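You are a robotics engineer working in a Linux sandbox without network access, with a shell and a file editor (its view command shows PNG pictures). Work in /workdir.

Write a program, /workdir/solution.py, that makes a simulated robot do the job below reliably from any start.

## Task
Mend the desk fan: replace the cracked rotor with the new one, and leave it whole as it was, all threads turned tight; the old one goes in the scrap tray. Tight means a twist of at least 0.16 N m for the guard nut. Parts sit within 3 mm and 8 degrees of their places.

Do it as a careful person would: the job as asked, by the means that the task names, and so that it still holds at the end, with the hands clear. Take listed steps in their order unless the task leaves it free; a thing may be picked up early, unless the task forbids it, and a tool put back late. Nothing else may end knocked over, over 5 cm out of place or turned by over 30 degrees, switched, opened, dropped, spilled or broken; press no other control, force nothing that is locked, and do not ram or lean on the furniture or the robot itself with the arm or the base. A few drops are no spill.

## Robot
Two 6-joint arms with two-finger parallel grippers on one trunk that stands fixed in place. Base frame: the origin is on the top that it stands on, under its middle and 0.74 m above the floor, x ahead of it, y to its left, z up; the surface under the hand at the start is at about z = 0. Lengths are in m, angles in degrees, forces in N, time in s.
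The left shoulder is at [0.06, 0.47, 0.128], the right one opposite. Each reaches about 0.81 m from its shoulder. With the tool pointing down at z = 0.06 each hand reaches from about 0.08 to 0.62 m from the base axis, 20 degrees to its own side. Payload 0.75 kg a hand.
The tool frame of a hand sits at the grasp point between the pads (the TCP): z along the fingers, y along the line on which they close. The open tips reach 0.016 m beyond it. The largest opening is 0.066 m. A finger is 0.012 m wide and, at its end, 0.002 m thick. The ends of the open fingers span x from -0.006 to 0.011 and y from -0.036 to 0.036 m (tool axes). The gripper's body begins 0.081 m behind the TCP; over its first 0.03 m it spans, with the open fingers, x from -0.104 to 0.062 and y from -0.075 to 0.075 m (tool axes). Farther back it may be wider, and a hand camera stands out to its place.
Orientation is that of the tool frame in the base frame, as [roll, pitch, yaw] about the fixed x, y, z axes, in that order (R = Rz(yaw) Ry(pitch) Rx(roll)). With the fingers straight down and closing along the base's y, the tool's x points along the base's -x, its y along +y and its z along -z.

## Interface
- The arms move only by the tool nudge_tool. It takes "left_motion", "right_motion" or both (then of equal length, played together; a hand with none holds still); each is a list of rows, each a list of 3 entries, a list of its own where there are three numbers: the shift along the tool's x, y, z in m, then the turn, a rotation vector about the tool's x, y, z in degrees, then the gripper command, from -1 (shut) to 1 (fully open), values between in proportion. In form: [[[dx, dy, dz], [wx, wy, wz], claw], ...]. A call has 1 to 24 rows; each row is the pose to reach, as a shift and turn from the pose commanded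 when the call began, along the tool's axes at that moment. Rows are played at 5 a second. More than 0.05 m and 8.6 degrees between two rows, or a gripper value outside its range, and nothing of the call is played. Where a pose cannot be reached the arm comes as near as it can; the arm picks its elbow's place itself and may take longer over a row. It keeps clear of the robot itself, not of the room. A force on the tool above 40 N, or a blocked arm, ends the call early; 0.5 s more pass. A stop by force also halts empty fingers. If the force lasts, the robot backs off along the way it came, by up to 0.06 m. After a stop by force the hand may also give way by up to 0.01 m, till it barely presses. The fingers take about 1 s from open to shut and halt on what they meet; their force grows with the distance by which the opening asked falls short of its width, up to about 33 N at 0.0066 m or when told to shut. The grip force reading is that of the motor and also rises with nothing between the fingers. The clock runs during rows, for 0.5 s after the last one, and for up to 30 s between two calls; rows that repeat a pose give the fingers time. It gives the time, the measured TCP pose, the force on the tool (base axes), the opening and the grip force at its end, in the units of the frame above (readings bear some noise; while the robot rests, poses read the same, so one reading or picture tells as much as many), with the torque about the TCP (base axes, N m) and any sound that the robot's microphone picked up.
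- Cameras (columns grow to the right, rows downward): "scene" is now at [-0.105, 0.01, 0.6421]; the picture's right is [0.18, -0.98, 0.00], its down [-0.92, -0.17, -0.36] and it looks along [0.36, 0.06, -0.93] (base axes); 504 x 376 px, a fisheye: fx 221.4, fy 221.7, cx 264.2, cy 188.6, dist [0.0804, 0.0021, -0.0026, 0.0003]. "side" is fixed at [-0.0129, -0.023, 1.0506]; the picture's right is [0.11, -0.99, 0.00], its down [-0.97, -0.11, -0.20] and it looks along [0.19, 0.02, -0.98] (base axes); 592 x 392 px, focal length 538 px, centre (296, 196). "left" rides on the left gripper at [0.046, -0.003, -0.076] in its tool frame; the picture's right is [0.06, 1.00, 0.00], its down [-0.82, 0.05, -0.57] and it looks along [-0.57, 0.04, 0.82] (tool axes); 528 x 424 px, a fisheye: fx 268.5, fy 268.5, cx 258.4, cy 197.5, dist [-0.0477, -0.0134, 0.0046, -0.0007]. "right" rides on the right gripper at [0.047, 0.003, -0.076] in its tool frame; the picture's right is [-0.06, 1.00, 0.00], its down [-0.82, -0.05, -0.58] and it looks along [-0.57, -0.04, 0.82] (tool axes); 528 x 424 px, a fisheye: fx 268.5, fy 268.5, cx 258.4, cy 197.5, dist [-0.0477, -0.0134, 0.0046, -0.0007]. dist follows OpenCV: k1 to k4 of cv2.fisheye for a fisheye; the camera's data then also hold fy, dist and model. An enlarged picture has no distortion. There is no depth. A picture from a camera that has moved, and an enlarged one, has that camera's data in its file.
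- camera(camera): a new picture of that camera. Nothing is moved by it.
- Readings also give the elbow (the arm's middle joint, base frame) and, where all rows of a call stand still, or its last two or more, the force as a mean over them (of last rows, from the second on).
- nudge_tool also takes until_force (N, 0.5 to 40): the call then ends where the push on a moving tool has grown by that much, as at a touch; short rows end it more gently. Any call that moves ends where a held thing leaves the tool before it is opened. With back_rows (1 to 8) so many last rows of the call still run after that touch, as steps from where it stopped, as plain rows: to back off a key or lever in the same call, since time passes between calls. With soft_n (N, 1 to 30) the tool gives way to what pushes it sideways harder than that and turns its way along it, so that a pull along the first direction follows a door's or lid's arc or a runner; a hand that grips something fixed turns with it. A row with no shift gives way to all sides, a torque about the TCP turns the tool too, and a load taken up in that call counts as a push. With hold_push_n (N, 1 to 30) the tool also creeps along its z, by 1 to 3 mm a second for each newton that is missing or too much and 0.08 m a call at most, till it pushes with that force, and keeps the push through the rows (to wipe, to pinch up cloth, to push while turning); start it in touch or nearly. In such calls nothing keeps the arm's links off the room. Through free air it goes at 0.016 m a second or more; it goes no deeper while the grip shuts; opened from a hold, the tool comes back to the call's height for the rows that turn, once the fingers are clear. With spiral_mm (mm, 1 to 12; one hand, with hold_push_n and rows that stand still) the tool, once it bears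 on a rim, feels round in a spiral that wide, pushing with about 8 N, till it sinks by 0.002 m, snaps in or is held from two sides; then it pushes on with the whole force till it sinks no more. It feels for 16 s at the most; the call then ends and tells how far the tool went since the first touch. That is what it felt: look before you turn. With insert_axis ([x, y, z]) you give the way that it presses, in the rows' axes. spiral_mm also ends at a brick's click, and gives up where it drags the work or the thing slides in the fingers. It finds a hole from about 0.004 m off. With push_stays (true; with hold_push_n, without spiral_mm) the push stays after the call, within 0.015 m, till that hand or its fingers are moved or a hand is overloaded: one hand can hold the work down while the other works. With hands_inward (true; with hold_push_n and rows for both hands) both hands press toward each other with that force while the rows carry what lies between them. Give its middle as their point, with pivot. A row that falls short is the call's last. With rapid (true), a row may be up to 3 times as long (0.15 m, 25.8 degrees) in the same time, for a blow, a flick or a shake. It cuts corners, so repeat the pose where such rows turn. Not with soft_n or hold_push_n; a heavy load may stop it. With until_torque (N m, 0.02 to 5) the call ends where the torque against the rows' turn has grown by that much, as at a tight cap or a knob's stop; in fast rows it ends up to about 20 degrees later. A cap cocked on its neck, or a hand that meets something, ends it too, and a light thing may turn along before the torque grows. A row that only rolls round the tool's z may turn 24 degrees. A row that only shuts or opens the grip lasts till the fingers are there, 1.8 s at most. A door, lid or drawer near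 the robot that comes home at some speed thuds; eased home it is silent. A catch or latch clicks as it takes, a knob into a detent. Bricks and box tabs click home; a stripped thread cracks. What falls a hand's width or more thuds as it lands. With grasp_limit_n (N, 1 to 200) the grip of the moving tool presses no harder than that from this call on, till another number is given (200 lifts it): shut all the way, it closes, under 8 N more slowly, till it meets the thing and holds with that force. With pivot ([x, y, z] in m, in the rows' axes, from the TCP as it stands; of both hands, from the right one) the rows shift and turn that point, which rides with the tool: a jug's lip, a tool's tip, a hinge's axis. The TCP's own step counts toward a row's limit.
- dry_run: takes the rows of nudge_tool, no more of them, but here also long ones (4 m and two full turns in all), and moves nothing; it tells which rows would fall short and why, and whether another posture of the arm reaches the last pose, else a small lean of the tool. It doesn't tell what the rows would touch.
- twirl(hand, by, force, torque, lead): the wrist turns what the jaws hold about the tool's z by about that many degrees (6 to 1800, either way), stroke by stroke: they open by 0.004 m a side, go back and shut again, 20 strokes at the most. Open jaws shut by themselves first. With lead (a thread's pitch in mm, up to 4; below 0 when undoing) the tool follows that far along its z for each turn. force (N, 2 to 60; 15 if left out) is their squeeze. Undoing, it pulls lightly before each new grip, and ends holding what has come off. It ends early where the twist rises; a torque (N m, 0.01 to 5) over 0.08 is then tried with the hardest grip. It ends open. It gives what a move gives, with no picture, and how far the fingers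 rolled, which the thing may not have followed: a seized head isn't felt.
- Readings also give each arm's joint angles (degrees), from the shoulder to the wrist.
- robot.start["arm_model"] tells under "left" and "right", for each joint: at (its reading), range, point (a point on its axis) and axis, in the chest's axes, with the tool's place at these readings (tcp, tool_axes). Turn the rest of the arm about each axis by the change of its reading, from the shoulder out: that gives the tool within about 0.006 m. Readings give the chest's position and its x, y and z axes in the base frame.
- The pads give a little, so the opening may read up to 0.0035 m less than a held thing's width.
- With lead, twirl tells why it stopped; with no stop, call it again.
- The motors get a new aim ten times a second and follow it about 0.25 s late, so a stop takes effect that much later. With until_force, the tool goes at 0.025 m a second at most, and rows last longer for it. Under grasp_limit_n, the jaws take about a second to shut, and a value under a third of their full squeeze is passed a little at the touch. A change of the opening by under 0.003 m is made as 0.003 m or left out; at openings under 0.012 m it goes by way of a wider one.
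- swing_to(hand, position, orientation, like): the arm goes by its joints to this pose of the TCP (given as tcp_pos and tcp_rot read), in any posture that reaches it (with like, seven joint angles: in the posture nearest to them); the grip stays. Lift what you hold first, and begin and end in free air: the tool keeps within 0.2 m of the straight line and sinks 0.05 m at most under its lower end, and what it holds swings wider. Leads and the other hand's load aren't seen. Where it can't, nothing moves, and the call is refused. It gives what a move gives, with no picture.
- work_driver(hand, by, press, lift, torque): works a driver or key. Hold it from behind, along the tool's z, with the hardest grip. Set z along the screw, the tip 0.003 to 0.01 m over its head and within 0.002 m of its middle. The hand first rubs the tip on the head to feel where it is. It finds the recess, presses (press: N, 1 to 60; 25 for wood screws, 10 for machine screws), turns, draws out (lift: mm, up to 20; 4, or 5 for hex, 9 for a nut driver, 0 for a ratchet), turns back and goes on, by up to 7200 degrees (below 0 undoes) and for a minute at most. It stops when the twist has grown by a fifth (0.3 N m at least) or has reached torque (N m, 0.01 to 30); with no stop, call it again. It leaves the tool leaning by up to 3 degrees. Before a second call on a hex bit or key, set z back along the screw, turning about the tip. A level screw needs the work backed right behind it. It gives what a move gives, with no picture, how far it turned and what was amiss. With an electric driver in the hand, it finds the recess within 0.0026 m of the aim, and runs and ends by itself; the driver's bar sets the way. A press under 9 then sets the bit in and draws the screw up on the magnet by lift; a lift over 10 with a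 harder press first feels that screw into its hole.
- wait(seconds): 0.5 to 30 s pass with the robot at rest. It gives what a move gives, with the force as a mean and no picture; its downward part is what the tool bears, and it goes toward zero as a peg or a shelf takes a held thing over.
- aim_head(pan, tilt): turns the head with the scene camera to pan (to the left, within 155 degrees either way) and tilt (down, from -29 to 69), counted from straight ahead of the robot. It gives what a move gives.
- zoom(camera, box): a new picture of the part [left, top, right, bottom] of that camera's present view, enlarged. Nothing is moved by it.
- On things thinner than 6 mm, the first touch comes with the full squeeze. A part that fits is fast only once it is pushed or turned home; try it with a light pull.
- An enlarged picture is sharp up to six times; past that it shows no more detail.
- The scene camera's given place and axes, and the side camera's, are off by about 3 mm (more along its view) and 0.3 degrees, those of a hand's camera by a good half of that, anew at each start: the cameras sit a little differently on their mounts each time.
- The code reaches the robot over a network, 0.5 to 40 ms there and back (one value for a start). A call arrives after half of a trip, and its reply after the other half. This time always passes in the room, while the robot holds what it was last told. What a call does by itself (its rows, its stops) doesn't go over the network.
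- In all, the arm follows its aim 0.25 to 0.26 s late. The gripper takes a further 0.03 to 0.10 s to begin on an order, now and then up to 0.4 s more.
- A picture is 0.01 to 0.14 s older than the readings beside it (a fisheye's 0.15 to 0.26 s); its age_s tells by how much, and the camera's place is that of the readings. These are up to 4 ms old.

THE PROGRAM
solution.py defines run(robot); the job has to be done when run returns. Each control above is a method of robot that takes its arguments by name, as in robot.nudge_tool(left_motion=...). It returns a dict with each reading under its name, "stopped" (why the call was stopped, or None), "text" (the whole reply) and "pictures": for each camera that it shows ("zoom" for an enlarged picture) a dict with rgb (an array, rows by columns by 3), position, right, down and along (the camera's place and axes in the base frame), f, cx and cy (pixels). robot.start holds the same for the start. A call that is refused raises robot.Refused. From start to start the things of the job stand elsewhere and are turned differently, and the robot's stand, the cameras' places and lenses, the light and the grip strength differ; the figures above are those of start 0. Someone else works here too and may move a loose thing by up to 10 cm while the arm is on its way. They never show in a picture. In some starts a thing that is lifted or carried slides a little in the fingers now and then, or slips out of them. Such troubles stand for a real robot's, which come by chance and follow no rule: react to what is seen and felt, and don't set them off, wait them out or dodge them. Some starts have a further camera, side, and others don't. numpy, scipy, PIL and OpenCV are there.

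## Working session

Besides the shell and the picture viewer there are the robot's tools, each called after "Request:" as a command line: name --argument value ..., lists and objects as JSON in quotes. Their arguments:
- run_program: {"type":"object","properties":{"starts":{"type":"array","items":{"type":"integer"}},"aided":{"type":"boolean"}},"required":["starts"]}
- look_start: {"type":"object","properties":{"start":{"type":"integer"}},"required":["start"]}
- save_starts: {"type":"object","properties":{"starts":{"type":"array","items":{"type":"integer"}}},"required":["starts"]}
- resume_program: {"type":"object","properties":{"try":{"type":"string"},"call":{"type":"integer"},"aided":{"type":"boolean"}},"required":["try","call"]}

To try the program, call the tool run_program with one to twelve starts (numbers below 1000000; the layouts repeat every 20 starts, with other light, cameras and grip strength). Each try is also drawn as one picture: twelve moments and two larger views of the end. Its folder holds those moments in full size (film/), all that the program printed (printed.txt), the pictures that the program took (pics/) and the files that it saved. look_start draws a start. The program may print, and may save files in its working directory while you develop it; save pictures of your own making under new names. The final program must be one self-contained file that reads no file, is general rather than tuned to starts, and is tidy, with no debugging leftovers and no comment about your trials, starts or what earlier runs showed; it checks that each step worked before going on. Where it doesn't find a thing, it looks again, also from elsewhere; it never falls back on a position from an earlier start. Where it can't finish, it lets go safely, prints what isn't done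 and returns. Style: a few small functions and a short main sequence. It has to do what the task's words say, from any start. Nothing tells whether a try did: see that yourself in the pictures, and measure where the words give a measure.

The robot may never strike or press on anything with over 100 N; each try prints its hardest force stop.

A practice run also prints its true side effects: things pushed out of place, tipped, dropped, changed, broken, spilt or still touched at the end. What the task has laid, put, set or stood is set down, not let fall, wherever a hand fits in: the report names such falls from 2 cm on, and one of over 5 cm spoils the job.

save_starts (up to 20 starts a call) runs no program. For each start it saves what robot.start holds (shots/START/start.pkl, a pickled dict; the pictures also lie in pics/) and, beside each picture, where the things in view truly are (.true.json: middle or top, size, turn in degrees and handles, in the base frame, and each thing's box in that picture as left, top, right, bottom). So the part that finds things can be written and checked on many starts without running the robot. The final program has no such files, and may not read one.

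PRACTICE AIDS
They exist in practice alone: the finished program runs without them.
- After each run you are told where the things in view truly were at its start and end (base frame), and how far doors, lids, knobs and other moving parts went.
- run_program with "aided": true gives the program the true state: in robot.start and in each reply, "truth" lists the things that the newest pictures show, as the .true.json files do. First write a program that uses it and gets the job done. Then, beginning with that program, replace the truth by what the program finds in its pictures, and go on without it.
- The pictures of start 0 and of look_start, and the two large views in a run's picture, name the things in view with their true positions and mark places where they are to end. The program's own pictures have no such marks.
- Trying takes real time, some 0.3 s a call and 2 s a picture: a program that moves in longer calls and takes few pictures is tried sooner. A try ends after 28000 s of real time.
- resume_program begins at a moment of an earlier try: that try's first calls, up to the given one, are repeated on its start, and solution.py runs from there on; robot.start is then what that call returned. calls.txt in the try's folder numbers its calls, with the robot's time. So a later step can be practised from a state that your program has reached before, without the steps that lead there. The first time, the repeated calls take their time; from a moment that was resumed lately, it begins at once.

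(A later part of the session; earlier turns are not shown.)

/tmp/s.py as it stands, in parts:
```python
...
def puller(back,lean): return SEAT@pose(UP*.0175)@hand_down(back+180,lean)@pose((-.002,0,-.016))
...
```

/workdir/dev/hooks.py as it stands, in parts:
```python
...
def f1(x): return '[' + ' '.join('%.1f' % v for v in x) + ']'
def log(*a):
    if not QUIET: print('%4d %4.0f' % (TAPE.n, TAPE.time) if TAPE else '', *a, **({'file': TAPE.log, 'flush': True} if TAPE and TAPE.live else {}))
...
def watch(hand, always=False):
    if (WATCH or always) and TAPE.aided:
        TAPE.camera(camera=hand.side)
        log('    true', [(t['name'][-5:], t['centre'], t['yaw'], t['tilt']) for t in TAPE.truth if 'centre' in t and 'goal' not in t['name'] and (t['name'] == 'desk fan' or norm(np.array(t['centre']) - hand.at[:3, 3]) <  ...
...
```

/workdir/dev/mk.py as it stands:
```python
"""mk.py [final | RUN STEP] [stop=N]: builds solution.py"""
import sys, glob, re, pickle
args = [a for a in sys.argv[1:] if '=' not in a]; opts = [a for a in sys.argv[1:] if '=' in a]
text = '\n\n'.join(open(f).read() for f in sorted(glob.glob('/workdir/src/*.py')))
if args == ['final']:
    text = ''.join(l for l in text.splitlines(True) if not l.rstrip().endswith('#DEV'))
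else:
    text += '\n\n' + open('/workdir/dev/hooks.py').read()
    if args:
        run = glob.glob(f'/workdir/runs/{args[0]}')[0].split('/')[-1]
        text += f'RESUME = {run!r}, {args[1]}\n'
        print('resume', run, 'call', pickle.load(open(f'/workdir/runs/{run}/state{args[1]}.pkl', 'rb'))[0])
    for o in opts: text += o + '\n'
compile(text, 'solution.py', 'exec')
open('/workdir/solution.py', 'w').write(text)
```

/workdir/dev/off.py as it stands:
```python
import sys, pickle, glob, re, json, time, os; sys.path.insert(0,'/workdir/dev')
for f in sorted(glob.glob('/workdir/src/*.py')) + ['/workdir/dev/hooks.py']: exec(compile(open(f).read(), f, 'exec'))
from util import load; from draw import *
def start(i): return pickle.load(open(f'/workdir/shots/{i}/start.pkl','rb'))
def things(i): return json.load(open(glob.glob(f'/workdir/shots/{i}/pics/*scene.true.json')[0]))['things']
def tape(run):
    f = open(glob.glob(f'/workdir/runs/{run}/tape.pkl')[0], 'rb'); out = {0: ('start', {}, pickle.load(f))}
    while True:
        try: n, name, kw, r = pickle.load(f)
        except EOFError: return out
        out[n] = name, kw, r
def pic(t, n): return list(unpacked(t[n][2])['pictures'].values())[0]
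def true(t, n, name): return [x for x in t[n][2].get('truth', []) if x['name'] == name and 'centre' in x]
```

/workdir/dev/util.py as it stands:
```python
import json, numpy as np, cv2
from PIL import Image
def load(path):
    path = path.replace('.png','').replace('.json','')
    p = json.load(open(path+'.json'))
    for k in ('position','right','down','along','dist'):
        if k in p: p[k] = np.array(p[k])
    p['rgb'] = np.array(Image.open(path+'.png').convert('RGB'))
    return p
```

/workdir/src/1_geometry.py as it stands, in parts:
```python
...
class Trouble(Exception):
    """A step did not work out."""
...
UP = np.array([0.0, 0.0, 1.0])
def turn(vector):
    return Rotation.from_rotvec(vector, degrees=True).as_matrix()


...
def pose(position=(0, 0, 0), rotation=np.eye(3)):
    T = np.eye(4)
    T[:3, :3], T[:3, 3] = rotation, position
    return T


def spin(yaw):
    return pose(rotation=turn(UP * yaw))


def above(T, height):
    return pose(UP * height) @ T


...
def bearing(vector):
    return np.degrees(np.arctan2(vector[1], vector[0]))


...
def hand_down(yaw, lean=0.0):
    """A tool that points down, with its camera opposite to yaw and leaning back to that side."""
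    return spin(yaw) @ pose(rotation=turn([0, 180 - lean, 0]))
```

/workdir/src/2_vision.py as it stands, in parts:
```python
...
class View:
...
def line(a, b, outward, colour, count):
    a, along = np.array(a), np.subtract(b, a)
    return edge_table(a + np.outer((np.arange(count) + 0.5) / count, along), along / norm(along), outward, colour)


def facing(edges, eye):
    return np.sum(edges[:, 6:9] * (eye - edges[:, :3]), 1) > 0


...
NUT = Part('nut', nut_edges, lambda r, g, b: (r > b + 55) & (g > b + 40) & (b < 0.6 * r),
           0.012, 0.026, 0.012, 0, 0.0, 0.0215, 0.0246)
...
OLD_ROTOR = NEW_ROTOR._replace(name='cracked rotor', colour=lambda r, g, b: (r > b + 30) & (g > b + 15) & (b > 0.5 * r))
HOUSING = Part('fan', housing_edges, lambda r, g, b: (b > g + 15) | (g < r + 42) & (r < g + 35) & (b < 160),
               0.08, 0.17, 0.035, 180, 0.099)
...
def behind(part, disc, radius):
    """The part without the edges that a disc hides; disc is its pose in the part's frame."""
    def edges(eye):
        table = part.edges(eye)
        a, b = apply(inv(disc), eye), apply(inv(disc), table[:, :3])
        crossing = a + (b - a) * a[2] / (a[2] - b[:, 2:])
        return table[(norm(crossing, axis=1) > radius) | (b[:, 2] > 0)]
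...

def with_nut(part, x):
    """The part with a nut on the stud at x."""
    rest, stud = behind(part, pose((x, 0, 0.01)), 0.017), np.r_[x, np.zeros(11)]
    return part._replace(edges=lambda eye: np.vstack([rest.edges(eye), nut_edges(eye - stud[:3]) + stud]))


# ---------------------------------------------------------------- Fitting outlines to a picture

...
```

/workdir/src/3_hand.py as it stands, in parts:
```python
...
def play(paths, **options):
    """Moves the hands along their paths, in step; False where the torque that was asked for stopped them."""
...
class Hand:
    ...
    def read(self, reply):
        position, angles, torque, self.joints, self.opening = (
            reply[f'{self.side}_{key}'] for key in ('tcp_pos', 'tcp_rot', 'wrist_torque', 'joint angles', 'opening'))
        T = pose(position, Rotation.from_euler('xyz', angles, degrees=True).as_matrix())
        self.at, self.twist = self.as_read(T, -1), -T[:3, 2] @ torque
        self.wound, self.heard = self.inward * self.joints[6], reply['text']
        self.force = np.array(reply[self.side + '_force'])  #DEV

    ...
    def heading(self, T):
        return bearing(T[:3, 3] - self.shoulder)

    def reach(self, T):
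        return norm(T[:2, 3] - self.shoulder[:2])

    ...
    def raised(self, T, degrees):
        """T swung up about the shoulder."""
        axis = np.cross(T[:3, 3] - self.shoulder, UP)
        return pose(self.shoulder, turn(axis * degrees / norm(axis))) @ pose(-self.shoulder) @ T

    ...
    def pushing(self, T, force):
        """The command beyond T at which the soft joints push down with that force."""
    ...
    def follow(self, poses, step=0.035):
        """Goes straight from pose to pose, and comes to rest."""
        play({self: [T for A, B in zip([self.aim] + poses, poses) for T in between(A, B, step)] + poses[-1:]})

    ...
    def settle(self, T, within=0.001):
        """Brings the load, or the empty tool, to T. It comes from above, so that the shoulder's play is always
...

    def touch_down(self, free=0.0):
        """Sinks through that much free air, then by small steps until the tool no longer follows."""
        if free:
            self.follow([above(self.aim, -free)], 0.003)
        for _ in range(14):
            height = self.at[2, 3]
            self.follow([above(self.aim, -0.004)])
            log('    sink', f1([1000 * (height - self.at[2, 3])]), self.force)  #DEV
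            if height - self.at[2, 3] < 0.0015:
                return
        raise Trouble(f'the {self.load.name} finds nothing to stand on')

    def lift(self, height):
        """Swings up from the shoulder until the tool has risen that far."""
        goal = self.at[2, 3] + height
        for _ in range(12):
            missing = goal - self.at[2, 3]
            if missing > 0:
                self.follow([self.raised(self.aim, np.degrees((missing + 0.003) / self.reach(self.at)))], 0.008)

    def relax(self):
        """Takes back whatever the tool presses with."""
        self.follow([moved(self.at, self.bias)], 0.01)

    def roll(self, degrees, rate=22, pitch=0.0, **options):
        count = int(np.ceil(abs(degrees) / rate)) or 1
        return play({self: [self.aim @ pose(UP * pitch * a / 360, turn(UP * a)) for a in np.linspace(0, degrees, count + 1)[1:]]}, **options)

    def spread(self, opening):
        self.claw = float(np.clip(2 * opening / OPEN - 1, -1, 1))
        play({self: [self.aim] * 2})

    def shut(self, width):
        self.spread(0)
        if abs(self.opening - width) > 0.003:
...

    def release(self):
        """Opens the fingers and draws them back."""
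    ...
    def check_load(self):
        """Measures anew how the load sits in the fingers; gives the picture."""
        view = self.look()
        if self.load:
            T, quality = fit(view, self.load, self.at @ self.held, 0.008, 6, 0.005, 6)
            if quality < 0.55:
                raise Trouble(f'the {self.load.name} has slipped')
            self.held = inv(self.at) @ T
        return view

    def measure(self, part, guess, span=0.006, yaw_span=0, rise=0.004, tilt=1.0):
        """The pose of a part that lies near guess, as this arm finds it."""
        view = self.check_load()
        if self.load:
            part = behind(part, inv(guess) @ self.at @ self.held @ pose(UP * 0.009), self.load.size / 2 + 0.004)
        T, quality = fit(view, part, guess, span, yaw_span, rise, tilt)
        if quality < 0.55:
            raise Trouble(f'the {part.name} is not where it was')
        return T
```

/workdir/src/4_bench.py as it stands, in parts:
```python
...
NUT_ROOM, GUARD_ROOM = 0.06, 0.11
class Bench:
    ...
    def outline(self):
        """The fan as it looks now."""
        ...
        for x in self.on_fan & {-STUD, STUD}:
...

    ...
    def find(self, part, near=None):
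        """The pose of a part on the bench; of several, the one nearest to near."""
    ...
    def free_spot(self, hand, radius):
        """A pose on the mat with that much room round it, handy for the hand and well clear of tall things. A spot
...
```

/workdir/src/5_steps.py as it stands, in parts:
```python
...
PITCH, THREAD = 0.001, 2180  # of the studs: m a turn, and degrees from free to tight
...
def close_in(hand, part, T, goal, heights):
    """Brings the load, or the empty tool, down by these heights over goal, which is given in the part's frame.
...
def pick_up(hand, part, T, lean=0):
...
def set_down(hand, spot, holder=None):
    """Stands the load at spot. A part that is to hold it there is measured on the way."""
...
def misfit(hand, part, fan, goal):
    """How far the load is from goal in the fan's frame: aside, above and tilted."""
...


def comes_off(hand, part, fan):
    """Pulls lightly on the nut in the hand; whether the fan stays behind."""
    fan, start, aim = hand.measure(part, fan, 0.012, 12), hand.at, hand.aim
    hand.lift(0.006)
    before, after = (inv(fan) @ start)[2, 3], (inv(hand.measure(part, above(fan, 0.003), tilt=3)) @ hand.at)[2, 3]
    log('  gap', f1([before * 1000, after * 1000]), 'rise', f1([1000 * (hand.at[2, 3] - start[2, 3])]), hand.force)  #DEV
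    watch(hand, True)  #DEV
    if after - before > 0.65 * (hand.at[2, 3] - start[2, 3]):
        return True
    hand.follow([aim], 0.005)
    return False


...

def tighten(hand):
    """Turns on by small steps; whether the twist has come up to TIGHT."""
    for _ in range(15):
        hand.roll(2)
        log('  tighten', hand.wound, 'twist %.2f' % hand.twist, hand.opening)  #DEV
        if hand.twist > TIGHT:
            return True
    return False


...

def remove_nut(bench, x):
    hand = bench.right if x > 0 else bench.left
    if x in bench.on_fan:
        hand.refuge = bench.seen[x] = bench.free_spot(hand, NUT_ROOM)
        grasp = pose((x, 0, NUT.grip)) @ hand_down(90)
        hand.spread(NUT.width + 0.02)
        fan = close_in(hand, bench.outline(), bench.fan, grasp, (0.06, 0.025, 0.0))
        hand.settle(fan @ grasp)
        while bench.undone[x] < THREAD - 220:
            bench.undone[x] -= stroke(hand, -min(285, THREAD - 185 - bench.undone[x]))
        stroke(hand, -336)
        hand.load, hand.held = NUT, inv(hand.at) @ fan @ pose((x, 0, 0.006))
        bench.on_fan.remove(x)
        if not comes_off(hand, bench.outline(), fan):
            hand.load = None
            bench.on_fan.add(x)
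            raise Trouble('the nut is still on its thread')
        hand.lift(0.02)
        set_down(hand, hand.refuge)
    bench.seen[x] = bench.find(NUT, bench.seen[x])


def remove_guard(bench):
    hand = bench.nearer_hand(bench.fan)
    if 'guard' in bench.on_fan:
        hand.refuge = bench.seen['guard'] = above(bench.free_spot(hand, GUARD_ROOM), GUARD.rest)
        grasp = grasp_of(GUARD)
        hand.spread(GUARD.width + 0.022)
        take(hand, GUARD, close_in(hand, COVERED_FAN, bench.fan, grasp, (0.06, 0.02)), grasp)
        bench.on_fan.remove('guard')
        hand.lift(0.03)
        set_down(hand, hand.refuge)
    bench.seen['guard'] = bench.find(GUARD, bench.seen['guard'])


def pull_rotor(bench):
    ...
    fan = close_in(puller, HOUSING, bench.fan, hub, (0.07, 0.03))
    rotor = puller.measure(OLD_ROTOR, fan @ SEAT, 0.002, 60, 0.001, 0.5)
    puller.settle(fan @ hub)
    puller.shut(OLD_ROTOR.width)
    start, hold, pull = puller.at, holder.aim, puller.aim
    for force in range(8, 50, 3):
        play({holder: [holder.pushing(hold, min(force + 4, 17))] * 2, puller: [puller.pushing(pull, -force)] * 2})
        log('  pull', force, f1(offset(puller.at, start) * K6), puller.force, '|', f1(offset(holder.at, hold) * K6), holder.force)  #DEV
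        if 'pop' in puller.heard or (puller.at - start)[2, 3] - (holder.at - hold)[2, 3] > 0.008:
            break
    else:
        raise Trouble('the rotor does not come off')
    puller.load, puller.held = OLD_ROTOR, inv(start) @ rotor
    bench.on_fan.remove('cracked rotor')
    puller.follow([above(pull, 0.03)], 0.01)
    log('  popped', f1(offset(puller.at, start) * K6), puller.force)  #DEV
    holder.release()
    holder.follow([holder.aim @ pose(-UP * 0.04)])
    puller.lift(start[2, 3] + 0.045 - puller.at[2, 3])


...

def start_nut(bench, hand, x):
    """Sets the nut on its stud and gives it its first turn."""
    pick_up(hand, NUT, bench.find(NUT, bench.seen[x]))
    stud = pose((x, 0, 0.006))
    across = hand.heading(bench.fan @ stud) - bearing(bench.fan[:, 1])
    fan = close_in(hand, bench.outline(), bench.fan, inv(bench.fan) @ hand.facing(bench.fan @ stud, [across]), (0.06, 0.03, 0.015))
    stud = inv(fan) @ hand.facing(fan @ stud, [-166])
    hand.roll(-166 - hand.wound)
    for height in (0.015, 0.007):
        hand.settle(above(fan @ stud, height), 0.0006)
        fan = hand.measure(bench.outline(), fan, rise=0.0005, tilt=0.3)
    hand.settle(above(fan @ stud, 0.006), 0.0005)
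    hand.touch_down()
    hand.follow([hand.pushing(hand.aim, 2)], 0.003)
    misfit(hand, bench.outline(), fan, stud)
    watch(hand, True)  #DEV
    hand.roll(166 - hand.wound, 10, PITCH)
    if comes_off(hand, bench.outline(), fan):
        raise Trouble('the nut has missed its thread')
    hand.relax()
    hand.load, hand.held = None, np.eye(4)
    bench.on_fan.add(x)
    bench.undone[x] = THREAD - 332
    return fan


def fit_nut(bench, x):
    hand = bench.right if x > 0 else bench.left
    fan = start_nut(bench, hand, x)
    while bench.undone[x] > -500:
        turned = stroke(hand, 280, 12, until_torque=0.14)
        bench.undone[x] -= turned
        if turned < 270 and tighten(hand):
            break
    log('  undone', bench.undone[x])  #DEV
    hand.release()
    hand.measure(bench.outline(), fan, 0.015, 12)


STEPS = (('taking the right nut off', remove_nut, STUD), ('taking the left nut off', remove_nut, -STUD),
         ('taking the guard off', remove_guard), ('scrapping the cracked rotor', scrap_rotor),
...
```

View /workdir/runs/038_start0/film.png

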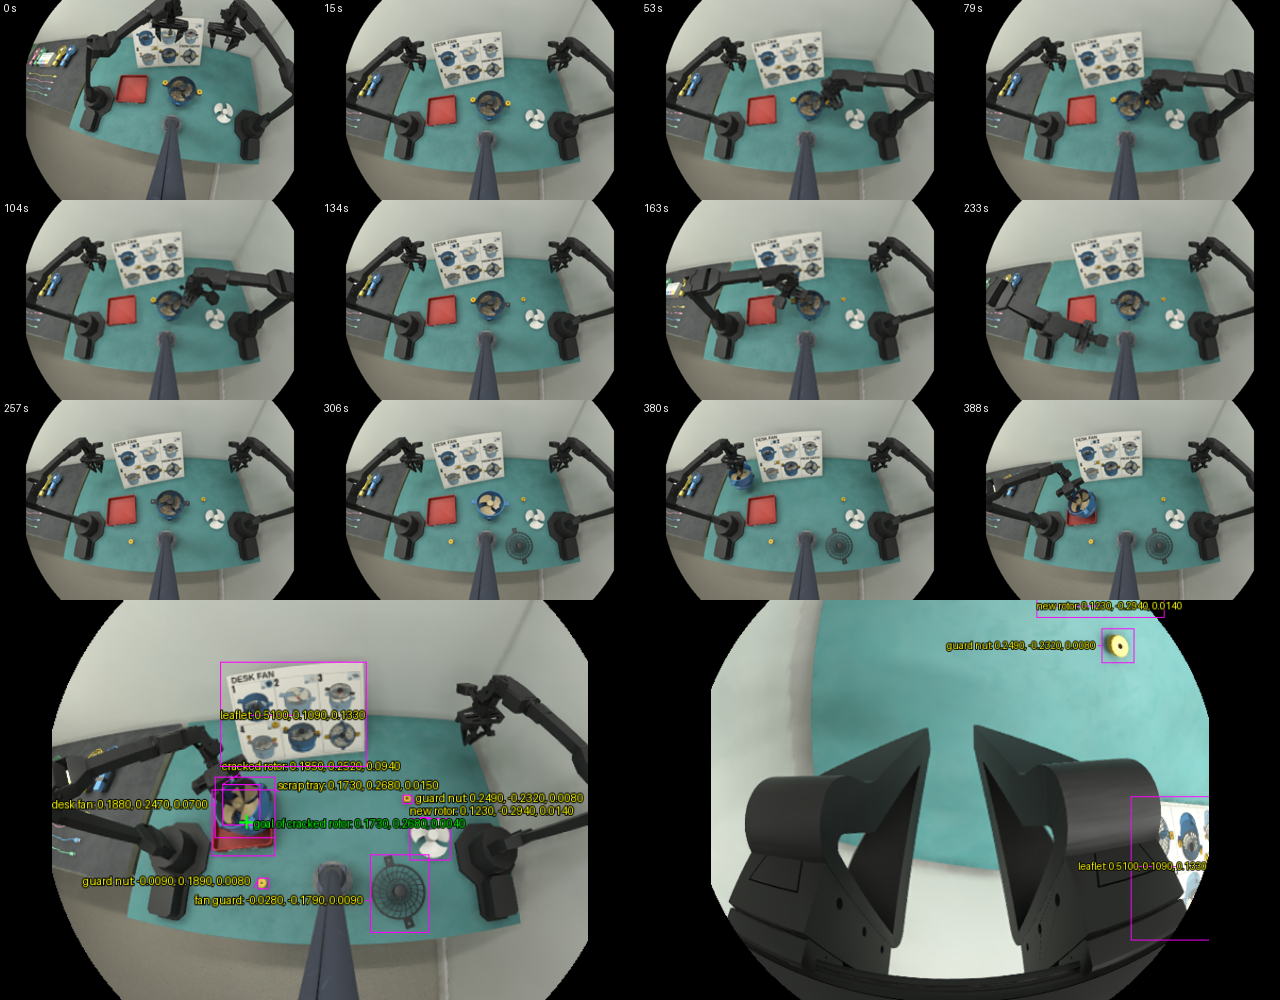

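```bash
cd /workdir; cat > /tmp/a.py <<'E'
exec(open('/workdir/dev/off.py').read())
t=tape('038_start0'); last=None
for n in sorted(t):
    x=true(t,n,'leaflet')
    if x and x[0]['centre']!=last: last=x[0]['centre']; print(n,t[n][0],last,x[0].get('size'))
# side views of fan
best=[]
for run in ('038_start5','038_start1','038_start0'):
  t=tape(run)
  for n in sorted(t):
    if t[n][0]=='camera' and t[n][1]['camera']!='scene':
        f=true(t,n,'desk fan')
        if f:
            p=list(t[n][2]['pictures'].values())[0]
            d=np.array(f[0]['centre'])-p['position']
            best.append((np.degrees(np.arcsin(-d[2]/norm(d))),norm(d),run,n,f[0].get('box')))
best.sort(key=lambda b:b[0]); print(best[:6])
ims=[]
for e,d,run,n,box in best[:40:10]:
    im=pic(tape(run),n)['rgb']; 
    ims.append(im)
cv2.imwrite('/tmp/m.png',np.vstack([np.hstack(ims[:2]),np.hstack(ims[2:])])[...,::-1])
E
python3 /tmp/a.py
```

```text
0 start [0.475, 0.102, 0.133] [0.42, 0.193, 0.265]
230 nudge_tool [0.51, 0.109, 0.133] [0.42, 0.193, 0.265]
[(np.float64(8.493614475713388), np.float64(0.4041999257793103), '038_start1', 264, None), (np.float64(8.629627842997143), np.float64(0.41920306535138785), '038_start5', 380, None), (np.float64(8.652676531987748), np.float64(0.4187595730249042), '038_start5', 385, None), (np.float64(9.666085441892145), np.float64(0.38354818471738333), '038_start5', 255, None), (np.float64(10.22481038280303), np.float64(0.41969253031237047), '038_start5', 71, None), (np.float64(10.445472471731831), np.float64(0.3998903599738308), '038_start1', 249, None)]
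```

View /tmp/m.png

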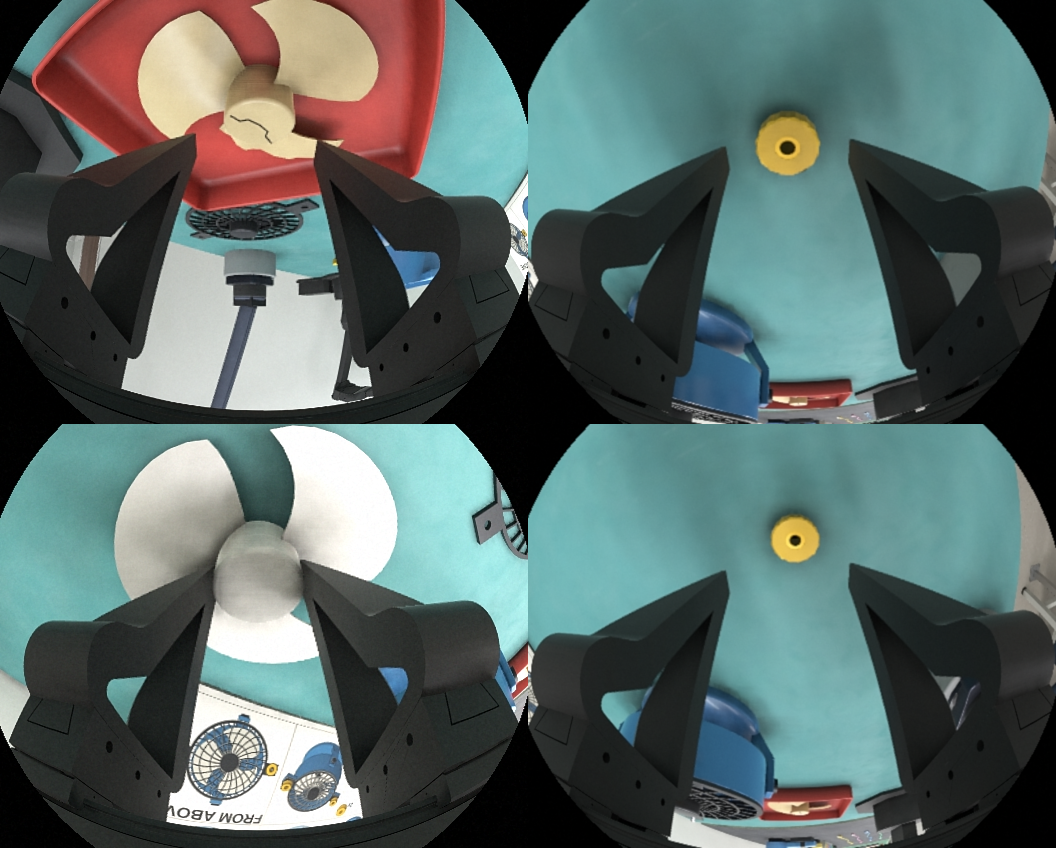

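```bash
cd /workdir; cat > /tmp/a.py <<'E'
exec(open('/workdir/dev/off.py').read())
def show(run,side,a,b):
    t=tape(run); print(run)
    for n in range(a,b):
        name,kw,r=t[n]
        if name!='nudge_tool': 
            continue
        rows=kw.get(side+'_motion'); 
        print(n,len(rows),f1(np.array(rows[-1][0])*1000),f1(rows[-1][1]),'%.2f'%rows[-1][2],'|',f1(np.array(r[side+'_tcp_pos'])*1000),f1(r[side+'_joint angles']),f1(r[side+'_force']))
show('038_start1','right',402,412)
show('038_start5','left',485,527)
E
python3 /tmp/a.py
```

```text
038_start1
402 8 [-0.1 0.2 2.5] [-0.0 -0.2 0.3] -1.00 | [237.5 -69.8 131.6] [65.6 17.1 0.0 85.7 1.1 77.1 -166.6] [-6.4 -13.9 -3.6]
403 8 [0.3 -0.7 -2.1] [0.1 0.2 -0.0] -1.00 | [237.0 -69.1 133.9] [65.6 16.9 0.0 85.4 1.3 77.4 -166.6] [-6.3 -13.0 -3.8]
404 2 [-0.0 0.1 4.0] [0.0 0.0 -0.0] -1.00 | [237.2 -68.1 131.7] [65.6 17.2 0.0 85.4 1.3 77.1 -166.6] [-1.8 -4.1 3.1]
405 2 [-0.0 0.1 4.0] [0.0 0.0 -0.0] -1.00 | [237.7 -67.2 130.1] [65.6 17.2 0.0 85.7 1.3 76.5 -166.6] [0.8 2.0 6.0]
406 2 [-0.0 0.1 4.0] [0.0 0.0 -0.0] -1.00 | [237.6 -67.1 129.1] [65.6 17.0 0.0 86.2 1.3 75.7 -166.6] [3.1 8.0 17.2]
407 3 [-0.7 0.3 3.3] [-0.1 -0.5 -0.0] -1.00 | [237.6 -67.0 129.0] [65.7 16.9 0.0 86.3 1.2 75.5 -166.5] [-0.3 -1.9 12.1]
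410 24 [-0.0 0.0 0.7] [-0.0 0.0 -125.3] -1.00 | [240.5 -69.1 129.3] [65.4 16.9 0.0 86.4 0.9 75.8 67.7] [-4.2 -13.8 8.3]
411 10 [-0.0 -0.0 0.3] [-0.0 0.0 97.8] -1.00 | [238.4 -68.8 129.1] [65.6 16.9 0.0 86.3 1.0 75.8 165.6] [3.4 4.7 18.1]
038_start5
486 8 [0.3 0.3 1.1] [-0.0 -0.1 -0.1] -1.00 | [378.6 69.8 126.3] [51.7 33.2 0.0 60.8 -0.5 86.5 167.0] [-9.0 12.5 -2.7]
487 8 [0.6 -0.1 -1.6] [0.1 0.4 0.2] -1.00 | [379.3 69.0 129.0] [51.7 32.8 0.0 60.9 -0.5 86.1 167.0] [-5.7 7.9 -0.1]
488 2 [-0.0 0.0 4.0] [-0.0 -0.0 -0.0] -1.00 | [379.5 68.8 126.6] [51.7 32.8 0.0 61.3 -0.5 85.6 167.0] [1.7 -1.6 5.8]
489 2 [-0.0 0.0 4.0] [-0.0 -0.0 -0.0] -1.00 | [379.5 68.3 123.8] [51.7 33.0 0.0 61.6 -0.5 85.1 167.0] [4.5 -4.1 10.0]
490 2 [-0.0 0.0 4.0] [-0.0 -0.0 -0.0] -1.00 | [379.5 68.3 123.8] [51.7 32.9 0.0 61.7 -0.5 85.0 167.0] [8.2 -10.1 18.0]
491 3 [-0.6 0.2 4.2] [-0.1 -0.5 0.0] -1.00 | [379.6 68.3 123.7] [51.7 32.6 0.0 62.2 -0.5 84.5 167.0] [7.0 -8.9 20.7]
494 24 [-0.0 0.0 0.7] [0.0 0.0 -124.9] -1.00 | [378.3 66.4 122.7] [51.8 32.7 0.0 62.2 -0.3 84.2 -67.6] [-7.5 8.9 8.3]
495 10 [0.0 -0.0 0.3] [0.0 0.0 97.9] -1.00 | [378.0 68.4 122.4] [51.8 32.6 0.0 62.6 -0.5 84.4 -165.3] [0.2 0.5 15.3]
497 3 [0.2 -0.0 -9.1] [-0.2 1.0 -0.0] -1.00 | [378.0 68.4 122.4] [51.8 32.6 0.0 62.6 -0.5 84.3 -165.7] [2.8 -3.0 9.0]
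498 3 [0.2 -0.0 -8.6] [-0.2 0.9 -0.0] -1.00 | [378.0 68.3 122.5] [51.8 32.6 0.0 62.6 -0.5 84.3 -166.0] [2.4 -4.3 2.4]
499 3 [0.2 -0.0 -8.5] [-0.2 0.9 -0.0] -1.00 | [378.0 68.3 122.5] [51.8 32.5 0.0 62.6 -0.5 84.3 -166.0] [6.2 -9.5 -0.6]
500 3 [0.2 -0.0 -8.5] [-0.2 0.9 -0.0] -1.00 | [378.0 68.3 122.6] [51.8 32.5 0.0 62.6 -0.5 84.3 -166.0] [2.5 -6.6 -7.2]
501 3 [0.2 -0.0 -8.4] [-0.2 0.9 -0.0] -1.00 | [377.9 68.2 122.8] [51.8 32.5 0.0 62.6 -0.5 84.2 -166.1] [14.6 -20.2 -4.6]
502 3 [0.2 -0.0 -8.2] [-0.2 0.9 -0.0] -1.00 | [378.3 68.5 128.9] [51.8 31.8 0.0 62.6 -0.6 84.2 -166.1] [11.1 -16.4 -8.8]
505 12 [-3.9 -0.6 50.9] [1.4 -5.5 0.0] -1.00 | [382.5 73.1 122.6] [51.2 32.3 0.0 63.1 -0.8 84.0 -166.2] [-10.9 16.9 6.5]
506 3 [0.7 -5.1 -10.9] [-0.0 1.0 -0.3] -1.00 | [382.5 73.0 122.6] [51.2 32.4 0.0 62.7 -0.8 84.4 -166.3] [-6.5 7.9 2.2]
507 2 [0.0 0.0 0.0] [-0.0 0.0 -0.0] 0.14 | [382.6 73.1 122.6] [51.2 32.4 0.0 62.7 -0.8 84.4 -166.3] [0.1 0.0 0.4]
508 14 [0.0 0.0 0.0] [0.0 -0.0 53.7] 0.14 | [382.5 72.6 120.8] [51.2 32.6 0.0 62.7 -0.8 84.3 139.3] [0.7 -0.6 3.2]
509 2 [-0.0 0.0 0.0] [0.0 0.0 0.0] -1.00 | [383.0 72.8 120.7] [51.2 32.6 0.0 62.7 -0.9 84.3 139.8] [-0.8 2.0 3.9]
510 24 [-0.0 0.0 0.8] [0.0 0.0 -80.0] -1.00 | [382.6 72.8 120.0] [51.2 32.7 0.0 62.8 -0.7 84.2 -139.5] [2.6 -2.4 6.9]
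511 2 [-0.0 0.0 0.0] [-0.0 -0.0 -0.0] 0.14 | [382.5 72.8 119.8] [51.2 32.7 0.0 62.8 -0.7 84.2 -139.8] [-0.6 0.7 2.2]
512 13 [-0.0 0.0 0.0] [-0.0 -0.0 80.2] 0.14 | [382.6 72.9 118.5] [51.2 32.8 0.0 63.0 -0.7 84.1 138.9] [-6.1 8.8 -1.7]
513 2 [0.0 0.0 0.0] [0.0 0.0 -0.0] -1.00 | [382.7 73.1 118.4] [51.2 32.8 0.0 63.0 -0.7 84.1 139.4] [-4.5 7.0 0.4]
514 24 [-0.0 0.0 0.8] [0.0 0.0 -80.0] -1.00 | [381.9 73.0 117.8] [51.2 32.9 0.0 62.9 -0.7 84.3 -140.0] [-9.6 11.3 0.7]
515 2 [0.0 0.0 -0.0] [-0.0 -0.0 0.0] 0.14 | [381.9 72.8 117.7] [51.2 32.9 0.0 62.9 -0.6 84.3 -140.2] [-4.0 6.7 -0.9]
516 13 [0.0 0.0 -0.0] [-0.0 0.0 79.8] 0.14 | [381.9 72.4 117.3] [51.2 32.9 0.0 62.9 -0.5 84.2 139.3] [-4.5 6.3 -0.1]
517 2 [0.0 0.0 0.0] [-0.0 0.0 0.0] -1.00 | [382.2 72.4 117.3] [51.2 33.0 0.0 62.9 -0.4 84.1 139.6] [-5.2 3.2 0.4]
518 24 [-0.0 0.0 0.8] [0.0 0.0 -80.0] -1.00 | [382.4 73.0 116.3] [51.2 33.1 0.0 62.9 -0.7 84.2 -139.7] [7.9 -8.9 10.3]
519 2 [-0.0 0.0 0.0] [0.0 0.0 0.0] 0.14 | [382.4 72.6 116.3] [51.2 33.1 0.0 62.9 -0.6 84.1 -140.2] [-5.4 5.4 -0.4]
520 13 [-0.0 0.0 0.0] [-0.0 0.0 79.8] 0.14 | [382.5 72.1 115.9] [51.2 33.1 0.0 62.9 -0.6 83.9 139.3] [-0.5 1.5 0.2]
521 2 [-0.0 0.0 0.0] [0.0 0.0 0.0] -1.00 | [382.2 72.0 115.9] [51.2 33.1 0.0 62.9 -0.5 84.0 139.7] [-0.2 0.1 2.2]
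522 24 [-0.0 0.0 0.8] [0.0 0.0 -80.0] -1.00 | [382.7 72.8 115.2] [51.2 33.1 0.0 63.0 -0.8 83.9 -139.3] [-2.4 3.9 -0.3]
523 2 [0.0 0.0 0.0] [0.0 -0.0 -0.0] 0.14 | [382.6 72.6 115.2] [51.2 33.1 0.0 63.0 -0.7 84.0 -139.9] [-6.9 8.4 -2.8]
524 13 [0.0 0.0 0.0] [0.0 -0.0 80.1] 0.14 | [381.6 72.6 114.3] [51.2 33.1 0.0 63.1 -0.5 84.0 139.2] [-7.1 9.0 -3.0]
525 2 [0.0 0.0 0.0] [-0.0 0.0 -0.0] -1.00 | [381.6 72.5 114.3] [51.2 33.1 0.0 63.1 -0.5 84.0 139.9] [0.5 0.4 1.7]
526 24 [-0.0 0.0 0.8] [0.0 0.0 -80.0] -1.00 | [382.5 73.1 114.4] [51.2 33.1 0.0 63.2 -0.6 83.8 39.6] [0.0 0.4 0.2]
```

```bash
cd /workdir; python3 - <<'E'
p='src/2_vision.py'; s=open(p).read()
old=s[s.index("def with_nut(part, x):"):s.index("# ---------------------------------------------------------------- Fitting outlines")]
new='''def about(part, x):
    """The part with its origin moved to the stud at x."""
    stud = np.r_[x, np.zeros(11)]
    return part._replace(edges=lambda eye: part.edges(eye + stud[:3]) - stud)


def with_nut(part, x):
    """The part with a nut on the stud at x."""
    rest, nut = behind(part, pose((x, 0, 0.01)), 0.017), about(NUT, -x)
    return part._replace(edges=lambda eye: np.vstack([rest.edges(eye), nut.edges(eye)]))


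'''
s=s.replace(old,new); open(p,'w').write(s)

p='src/3_hand.py'; s=open(p).read()
old=s[s.index("    def touch_down("):s.index("    def lift(")]
new='''    def touch_down(self):
        """Sinks by small steps until the tool no longer follows; at first from the shoulder alone, which keeps
        it on its line."""
        for step in range(14):
            height = self.at[2, 3]
            self.follow([self.raised(self.aim, np.degrees(-0.004 / self.reach(self.at))) if step < 3 else above(self.aim, -0.004)])
            log('    sink', f1([1000 * (height - self.at[2, 3])]), f1(self.at[:3, 3] * 1000), self.force)  #DEV
            if height - self.at[2, 3] < 0.0015:
                return
        raise Trouble(f'the {self.load.name} finds nothing to stand on')

'''
s=s.replace(old,new)
s=s.replace("""rise=0.004, tilt=1.0):
        \"\"\"The pose of a part that lies near guess""","""rise=0.004, tilt=1.0, least=0.55):
        \"\"\"The pose of a part that lies near guess""")
s=s.replace("""        if quality < 0.55:
            raise Trouble(f'the {part.name} is not where it was')""","""        if quality < least:
            raise Trouble(f'the {part.name} is not where it was')""")
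open(p,'w').write(s)

p='src/5_steps.py'; s=open(p).read()
old=s[s.index("def comes_off("):s.index("def tighten(")]
new='''def left_behind(hand, part, T, rise):
    """Whether the part is still at T, now that the hand has risen by that much."""
    after = hand.measure(part, above(T, rise / 2), 0.004, 0, rise / 2, 3, 0.0)
    log('  behind', f1([1000 * (after - T)[2, 3], 1000 * rise]), hand.force)  #DEV
    watch(hand, True)  #DEV
    return (after - T)[2, 3] < 0.4 * rise


def comes_off(hand, part, lug, pull):
    """Pulls the nut in the hand up that far; whether it leaves its lug. If not, the hand goes back."""
    lug = pose((*(hand.at @ hand.held)[:2, 3], lug[2, 3]), lug[:3, :3])
    lug, start, aim = hand.measure(part, lug, 0.003, 18, least=0.0), hand.at, hand.aim
    hand.lift(pull)
    if left_behind(hand, part, lug, (hand.at - start)[2, 3]):
        return True
    hand.follow([aim], 0.005)
    return False


def stroke(hand, degrees, rate=22, **options):
    """Centres on the nut, takes it with the wrist wound back, and turns it; above 0 does it up. Gives the turn made."""
    hand.spread(NUT.width + 0.013)
    upright = spin(bearing(hand.at[:, 0]))
    nut = hand.measure(NUT, pose(hand.at[:3, 3] - UP * NUT.grip) @ upright, 0.008)
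    hand.settle(above(nut, NUT.grip) @ hand_down(180), 0.0015)
    hand.roll(-degrees / 2 - hand.wound)
    hand.shut(NUT.width)
    start = hand.wound
    hand.roll(degrees, rate, PITCH, **options)
    log('  stroke', degrees, 'j7', hand.wound, 'twist %.2f' % hand.twist, f1(hand.at[:3, 3] * 1000), hand.opening, hand.force)  #DEV
    return hand.wound - start


'''
s=s.replace(old,new)

old=s[s.index("def remove_nut("):s.index("def remove_guard(")]
new='''def reach_nut(bench, hand, x):
    """Brings the open fingers round the nut on the stud at x; gives the pose of its lug."""
    grasp = pose(UP * (NUT.grip + PITCH * bench.undone[x] / 360)) @ hand_down(90)
    hand.spread(NUT.width + 0.02)
    lug = close_in(hand, about(bench.outline(), x), bench.fan @ pose((x, 0, 0)), grasp, (0.06, 0.025))
    hand.settle(lug @ grasp, 0.0015)
    return lug


def remove_nut(bench, x):
    hand = bench.right if x > 0 else bench.left
    if x in bench.on_fan:
        hand.refuge = bench.seen[x] = bench.free_spot(hand, NUT_ROOM)
        lug = reach_nut(bench, hand, x)
        while bench.undone[x] < THREAD - 220:
            bench.undone[x] -= stroke(hand, -min(285, THREAD - 185 - bench.undone[x]))
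        stroke(hand, -336)
        hand.load, hand.held = NUT, inv(hand.at) @ pose(hand.at[:3, 3] - UP * NUT.grip)
        bench.on_fan.remove(x)
        if not comes_off(hand, about(bench.outline(), x), lug, 0.009):
            hand.load = None
            bench.on_fan.add(x)
            raise Trouble('the nut is still on its thread')
        hand.lift(0.02)
        set_down(hand, hand.refuge)
    bench.seen[x] = bench.find(NUT, bench.seen[x])


'''
s=s.replace(old,new)

old=s[s.index("        if 'pop' in puller.heard or (puller.at"):s.index("    puller.load, puller.held = OLD_ROTOR")]
new='''        if 'pop' in puller.heard or (puller.at - start)[2, 3] > 0.015:
            break
    if 'pop' not in puller.heard and not left_behind(puller, HOUSING, fan, 0.015):
        play({holder: [hold] * 3, puller: [pull] * 3})
        raise Trouble('the rotor does not come off')
'''
s=s.replace(old,new)

old=s[s.index("def start_nut("):s.index("STEPS = (")]
new='''def start_nut(bench, hand, x):
    """Sets the nut on its stud and gives it its first turn."""
    pick_up(hand, NUT, bench.find(NUT, bench.seen[x]))
    part, lug, tip = about(bench.outline(), x), bench.fan @ pose((x, 0, 0)), pose(UP * 0.006)
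    across = hand.heading(lug) - bearing(lug[:, 1])
    lug = close_in(hand, part, lug, inv(lug) @ hand.facing(lug @ tip, [across]), (0.06, 0.03, 0.015))
    tip = inv(lug) @ hand.facing(lug @ tip, [-166])
    hand.roll(-166 - hand.wound)
    for _ in range(4):
        hand.settle(above(lug @ tip, 0.008), 0.001)
        lug = hand.measure(part, lug, rise=0.0005, tilt=0.3, least=0.4)
        hand.settle(above(lug @ tip, 0.005), 0.0005)
        hand.touch_down()
        watch(hand, True)  #DEV
        if misfit(hand, part, lug, tip)[0] < 0.0013:
            break
    hand.follow([hand.pushing(hand.aim, 2)], 0.003)
    hand.roll(166 - hand.wound, 10, PITCH)
    if comes_off(hand, part, lug, 0.006):
        raise Trouble('the nut has missed its thread')
    hand.relax()
    hand.load, hand.held = None, np.eye(4)
    bench.on_fan.add(x)
    bench.undone[x] = THREAD - 332


def fit_nut(bench, x):
    hand = bench.right if x > 0 else bench.left
    if x in bench.on_fan:
        reach_nut(bench, hand, x)
    else:
        start_nut(bench, hand, x)
    while bench.undone[x] > -500:
        turned = stroke(hand, 280, 12, until_torque=0.14)
        bench.undone[x] -= turned
        if turned < 270 and tighten(hand):
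            break
    log('  undone', bench.undone[x])  #DEV
    hand.release()
    watch(hand, True)  #DEV


'''
s=s.replace(old,new)
open(p,'w').write(s)
E
python3 dev/mk.py
```

```text
(no output)
```

Request:
run_program --starts '[1,0,19,2]' --aided true

```text
start 1: the program ran to its end; ended at 470 s after 310 calls; force stops 0; side effects: none; picture: runs/039_start1/film.png
truly, at the start (base frame, m): desk fan middle [0.292, 0.001, 0.053], turned -127.0 degrees; fan guard middle [0.292, 0.001, 0.104], turned -127.0 degrees; new rotor middle [0.252, -0.238, 0.014], turned -105.0 degrees; guard nut middle [0.346, 0.073, 0.106], turned -127.0 degrees; guard nut middle [0.237, -0.07, 0.106], turned -127.0 degrees; cracked rotor middle [0.289, 0.001, 0.078], turned -127.0 degrees; scrap tray top [0.26, 0.326, 0.004], turned -105.0 degrees; scrap tray middle [0.26, 0.326, 0.015], turned -105.0 degrees; leaflet middle [0.596, 0.017, 0.133], turned -92.0 degrees
truly, at the end (base frame, m): desk fan middle [0.297, 0.009, 0.053], turned -115.0 degrees; fan guard middle [0.124, 0.151, 0.009], turned -173.0 degrees; new rotor middle [0.169, -0.265, 0.014], turned -107.0 degrees; guard nut middle [0.467, 0.387, 0.008], turned -83.0 degrees; guard nut middle [0.127, -0.148, 0.008], turned -126.0 degrees; cracked rotor middle [0.254, 0.329, 0.018], turned -126.0 degrees; scrap tray top [0.26, 0.326, 0.004], turned -105.0 degrees; scrap tray middle [0.26, 0.326, 0.015], turned -105.0 degrees; leaflet middle [0.596, 0.017, 0.133], turned -92.0 degrees
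CRASH 307 <run_path>.Trouble: the new rotor is not where it was

start 0: the program ran to its end; ended at 400 s after 263 calls; force stops 0; side effects: df worn is still touched; picture: runs/039_start0/film.png
truly, at the start (base frame, m): desk fan middle [0.182, -0.021, 0.053], turned -96.0 degrees; fan guard middle [0.182, -0.021, 0.104], turned -96.0 degrees; new rotor middle [0.123, -0.294, 0.014], turned -73.0 degrees; guard nut middle [0.192, 0.068, 0.106], turned -96.0 degrees; guard nut middle [0.172, -0.111, 0.106], turned -96.0 degrees; cracked rotor middle [0.181, -0.023, 0.078], turned -96.0 degrees; scrap tray top [0.172, 0.269, 0.004], turned -82.0 degrees; leaflet middle [0.475, 0.102, 0.133], turned -76.0 degrees; scrap tray middle [0.172, 0.269, 0.015], turned -82.0 degrees
truly, at the end (base frame, m): desk fan middle [0.177, -0.022, 0.053], turned -88.0 degrees; fan guard middle [-0.025, -0.185, 0.009], turned 19.0 degrees; new rotor middle [0.123, -0.294, 0.014], turned -73.0 degrees; guard nut middle [-0.004, 0.193, 0.008], turned -121.0 degrees; guard nut middle [0.248, -0.235, 0.008], turned -112.0 degrees; cracked rotor middle [0.177, 0.291, 0.046], turned -143.0 degrees; scrap tray top [0.172, 0.269, 0.004], turned -82.0 degrees; scrap tray middle [0.172, 0.269, 0.015], turned -82.0 degrees; leaflet middle [0.482, 0.108, 0.133], turned -79.0 degrees
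CRASH 260 <run_path>.Trouble: the cracked rotor has slipped

start 19: the program ran to its end; ended at 478 s after 319 calls; force stops 0; side effects: none; picture: runs/039_start19/film.png
truly, at the start (base frame, m): desk fan middle [0.203, -0.065, 0.053], turned -51.0 degrees; fan guard middle [0.203, -0.065, 0.104], turned -51.0 degrees; new rotor middle [0.396, -0.297, 0.014], turned 161.0 degrees; guard nut middle [0.147, 0.005, 0.106], turned -51.0 degrees; guard nut middle [0.259, -0.135, 0.106], turned -51.0 degrees; cracked rotor middle [0.203, -0.068, 0.078], turned -51.0 degrees; scrap tray top [0.279, 0.252, 0.004], turned -107.0 degrees; leaflet middle [0.6, -0.002, 0.133], turned -90.0 degrees; scrap tray middle [0.279, 0.252, 0.015], turned -107.0 degrees
truly, at the end (base frame, m): desk fan middle [0.199, -0.071, 0.053], turned -42.0 degrees; fan guard middle [0.348, -0.477, 0.009], turned -90.0 degrees; new rotor middle [0.376, -0.199, 0.014], turned 162.0 degrees; guard nut middle [0.132, 0.159, 0.008], turned -37.0 degrees; guard nut middle [0.011, -0.184, 0.008], turned -3.0 degrees; cracked rotor middle [0.279, 0.251, 0.018], turned -87.0 degrees; scrap tray top [0.279, 0.252, 0.004], turned -107.0 degrees; scrap tray middle [0.279, 0.252, 0.015], turned -107.0 degrees; leaflet middle [0.6, -0.002, 0.133], turned -90.0 degrees
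CRASH 316 <run_path>.Trouble: the new rotor is not where it was

start 2: the program ran to its end; ended at 411 s after 270 calls; force stops 0; side effects: df worn is still touched; picture: runs/039_start2/film.png
truly, at the start (base frame, m): desk fan middle [0.278, -0.084, 0.053], turned -112.0 degrees; fan guard middle [0.278, -0.084, 0.104], turned -112.0 degrees; new rotor middle [0.443, -0.346, 0.014], turned -153.0 degrees; guard nut middle [0.312, -0.001, 0.106], turned -112.0 degrees; guard nut middle [0.244, -0.168, 0.106], turned -112.0 degrees; cracked rotor middle [0.276, -0.085, 0.078], turned -112.0 degrees; scrap tray top [0.21, 0.25, 0.004], turned -99.0 degrees; leaflet middle [0.529, -0.003, 0.133], turned -91.0 degrees; scrap tray middle [0.21, 0.25, 0.015], turned -99.0 degrees
truly, at the end (base frame, m): desk fan middle [0.272, -0.091, 0.053], turned -109.0 degrees; fan guard middle [0.078, -0.182, 0.009], turned 4.0 degrees; new rotor middle [0.443, -0.346, 0.014], turned -153.0 degrees; guard nut middle [0.146, 0.093, 0.008], turned -131.0 degrees; guard nut middle [0.301, -0.31, 0.008], turned -134.0 degrees; cracked rotor middle [0.208, 0.25, 0.056], turned -138.0 degrees; scrap tray top [0.21, 0.25, 0.004], turned -99.0 degrees; scrap tray middle [0.21, 0.25, 0.015], turned -99.0 degrees; leaflet middle [0.529, -0.003, 0.133], turned -91.0 degrees
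CRASH 267 <run_path>.Trouble: the cracked rotor has slipped
```

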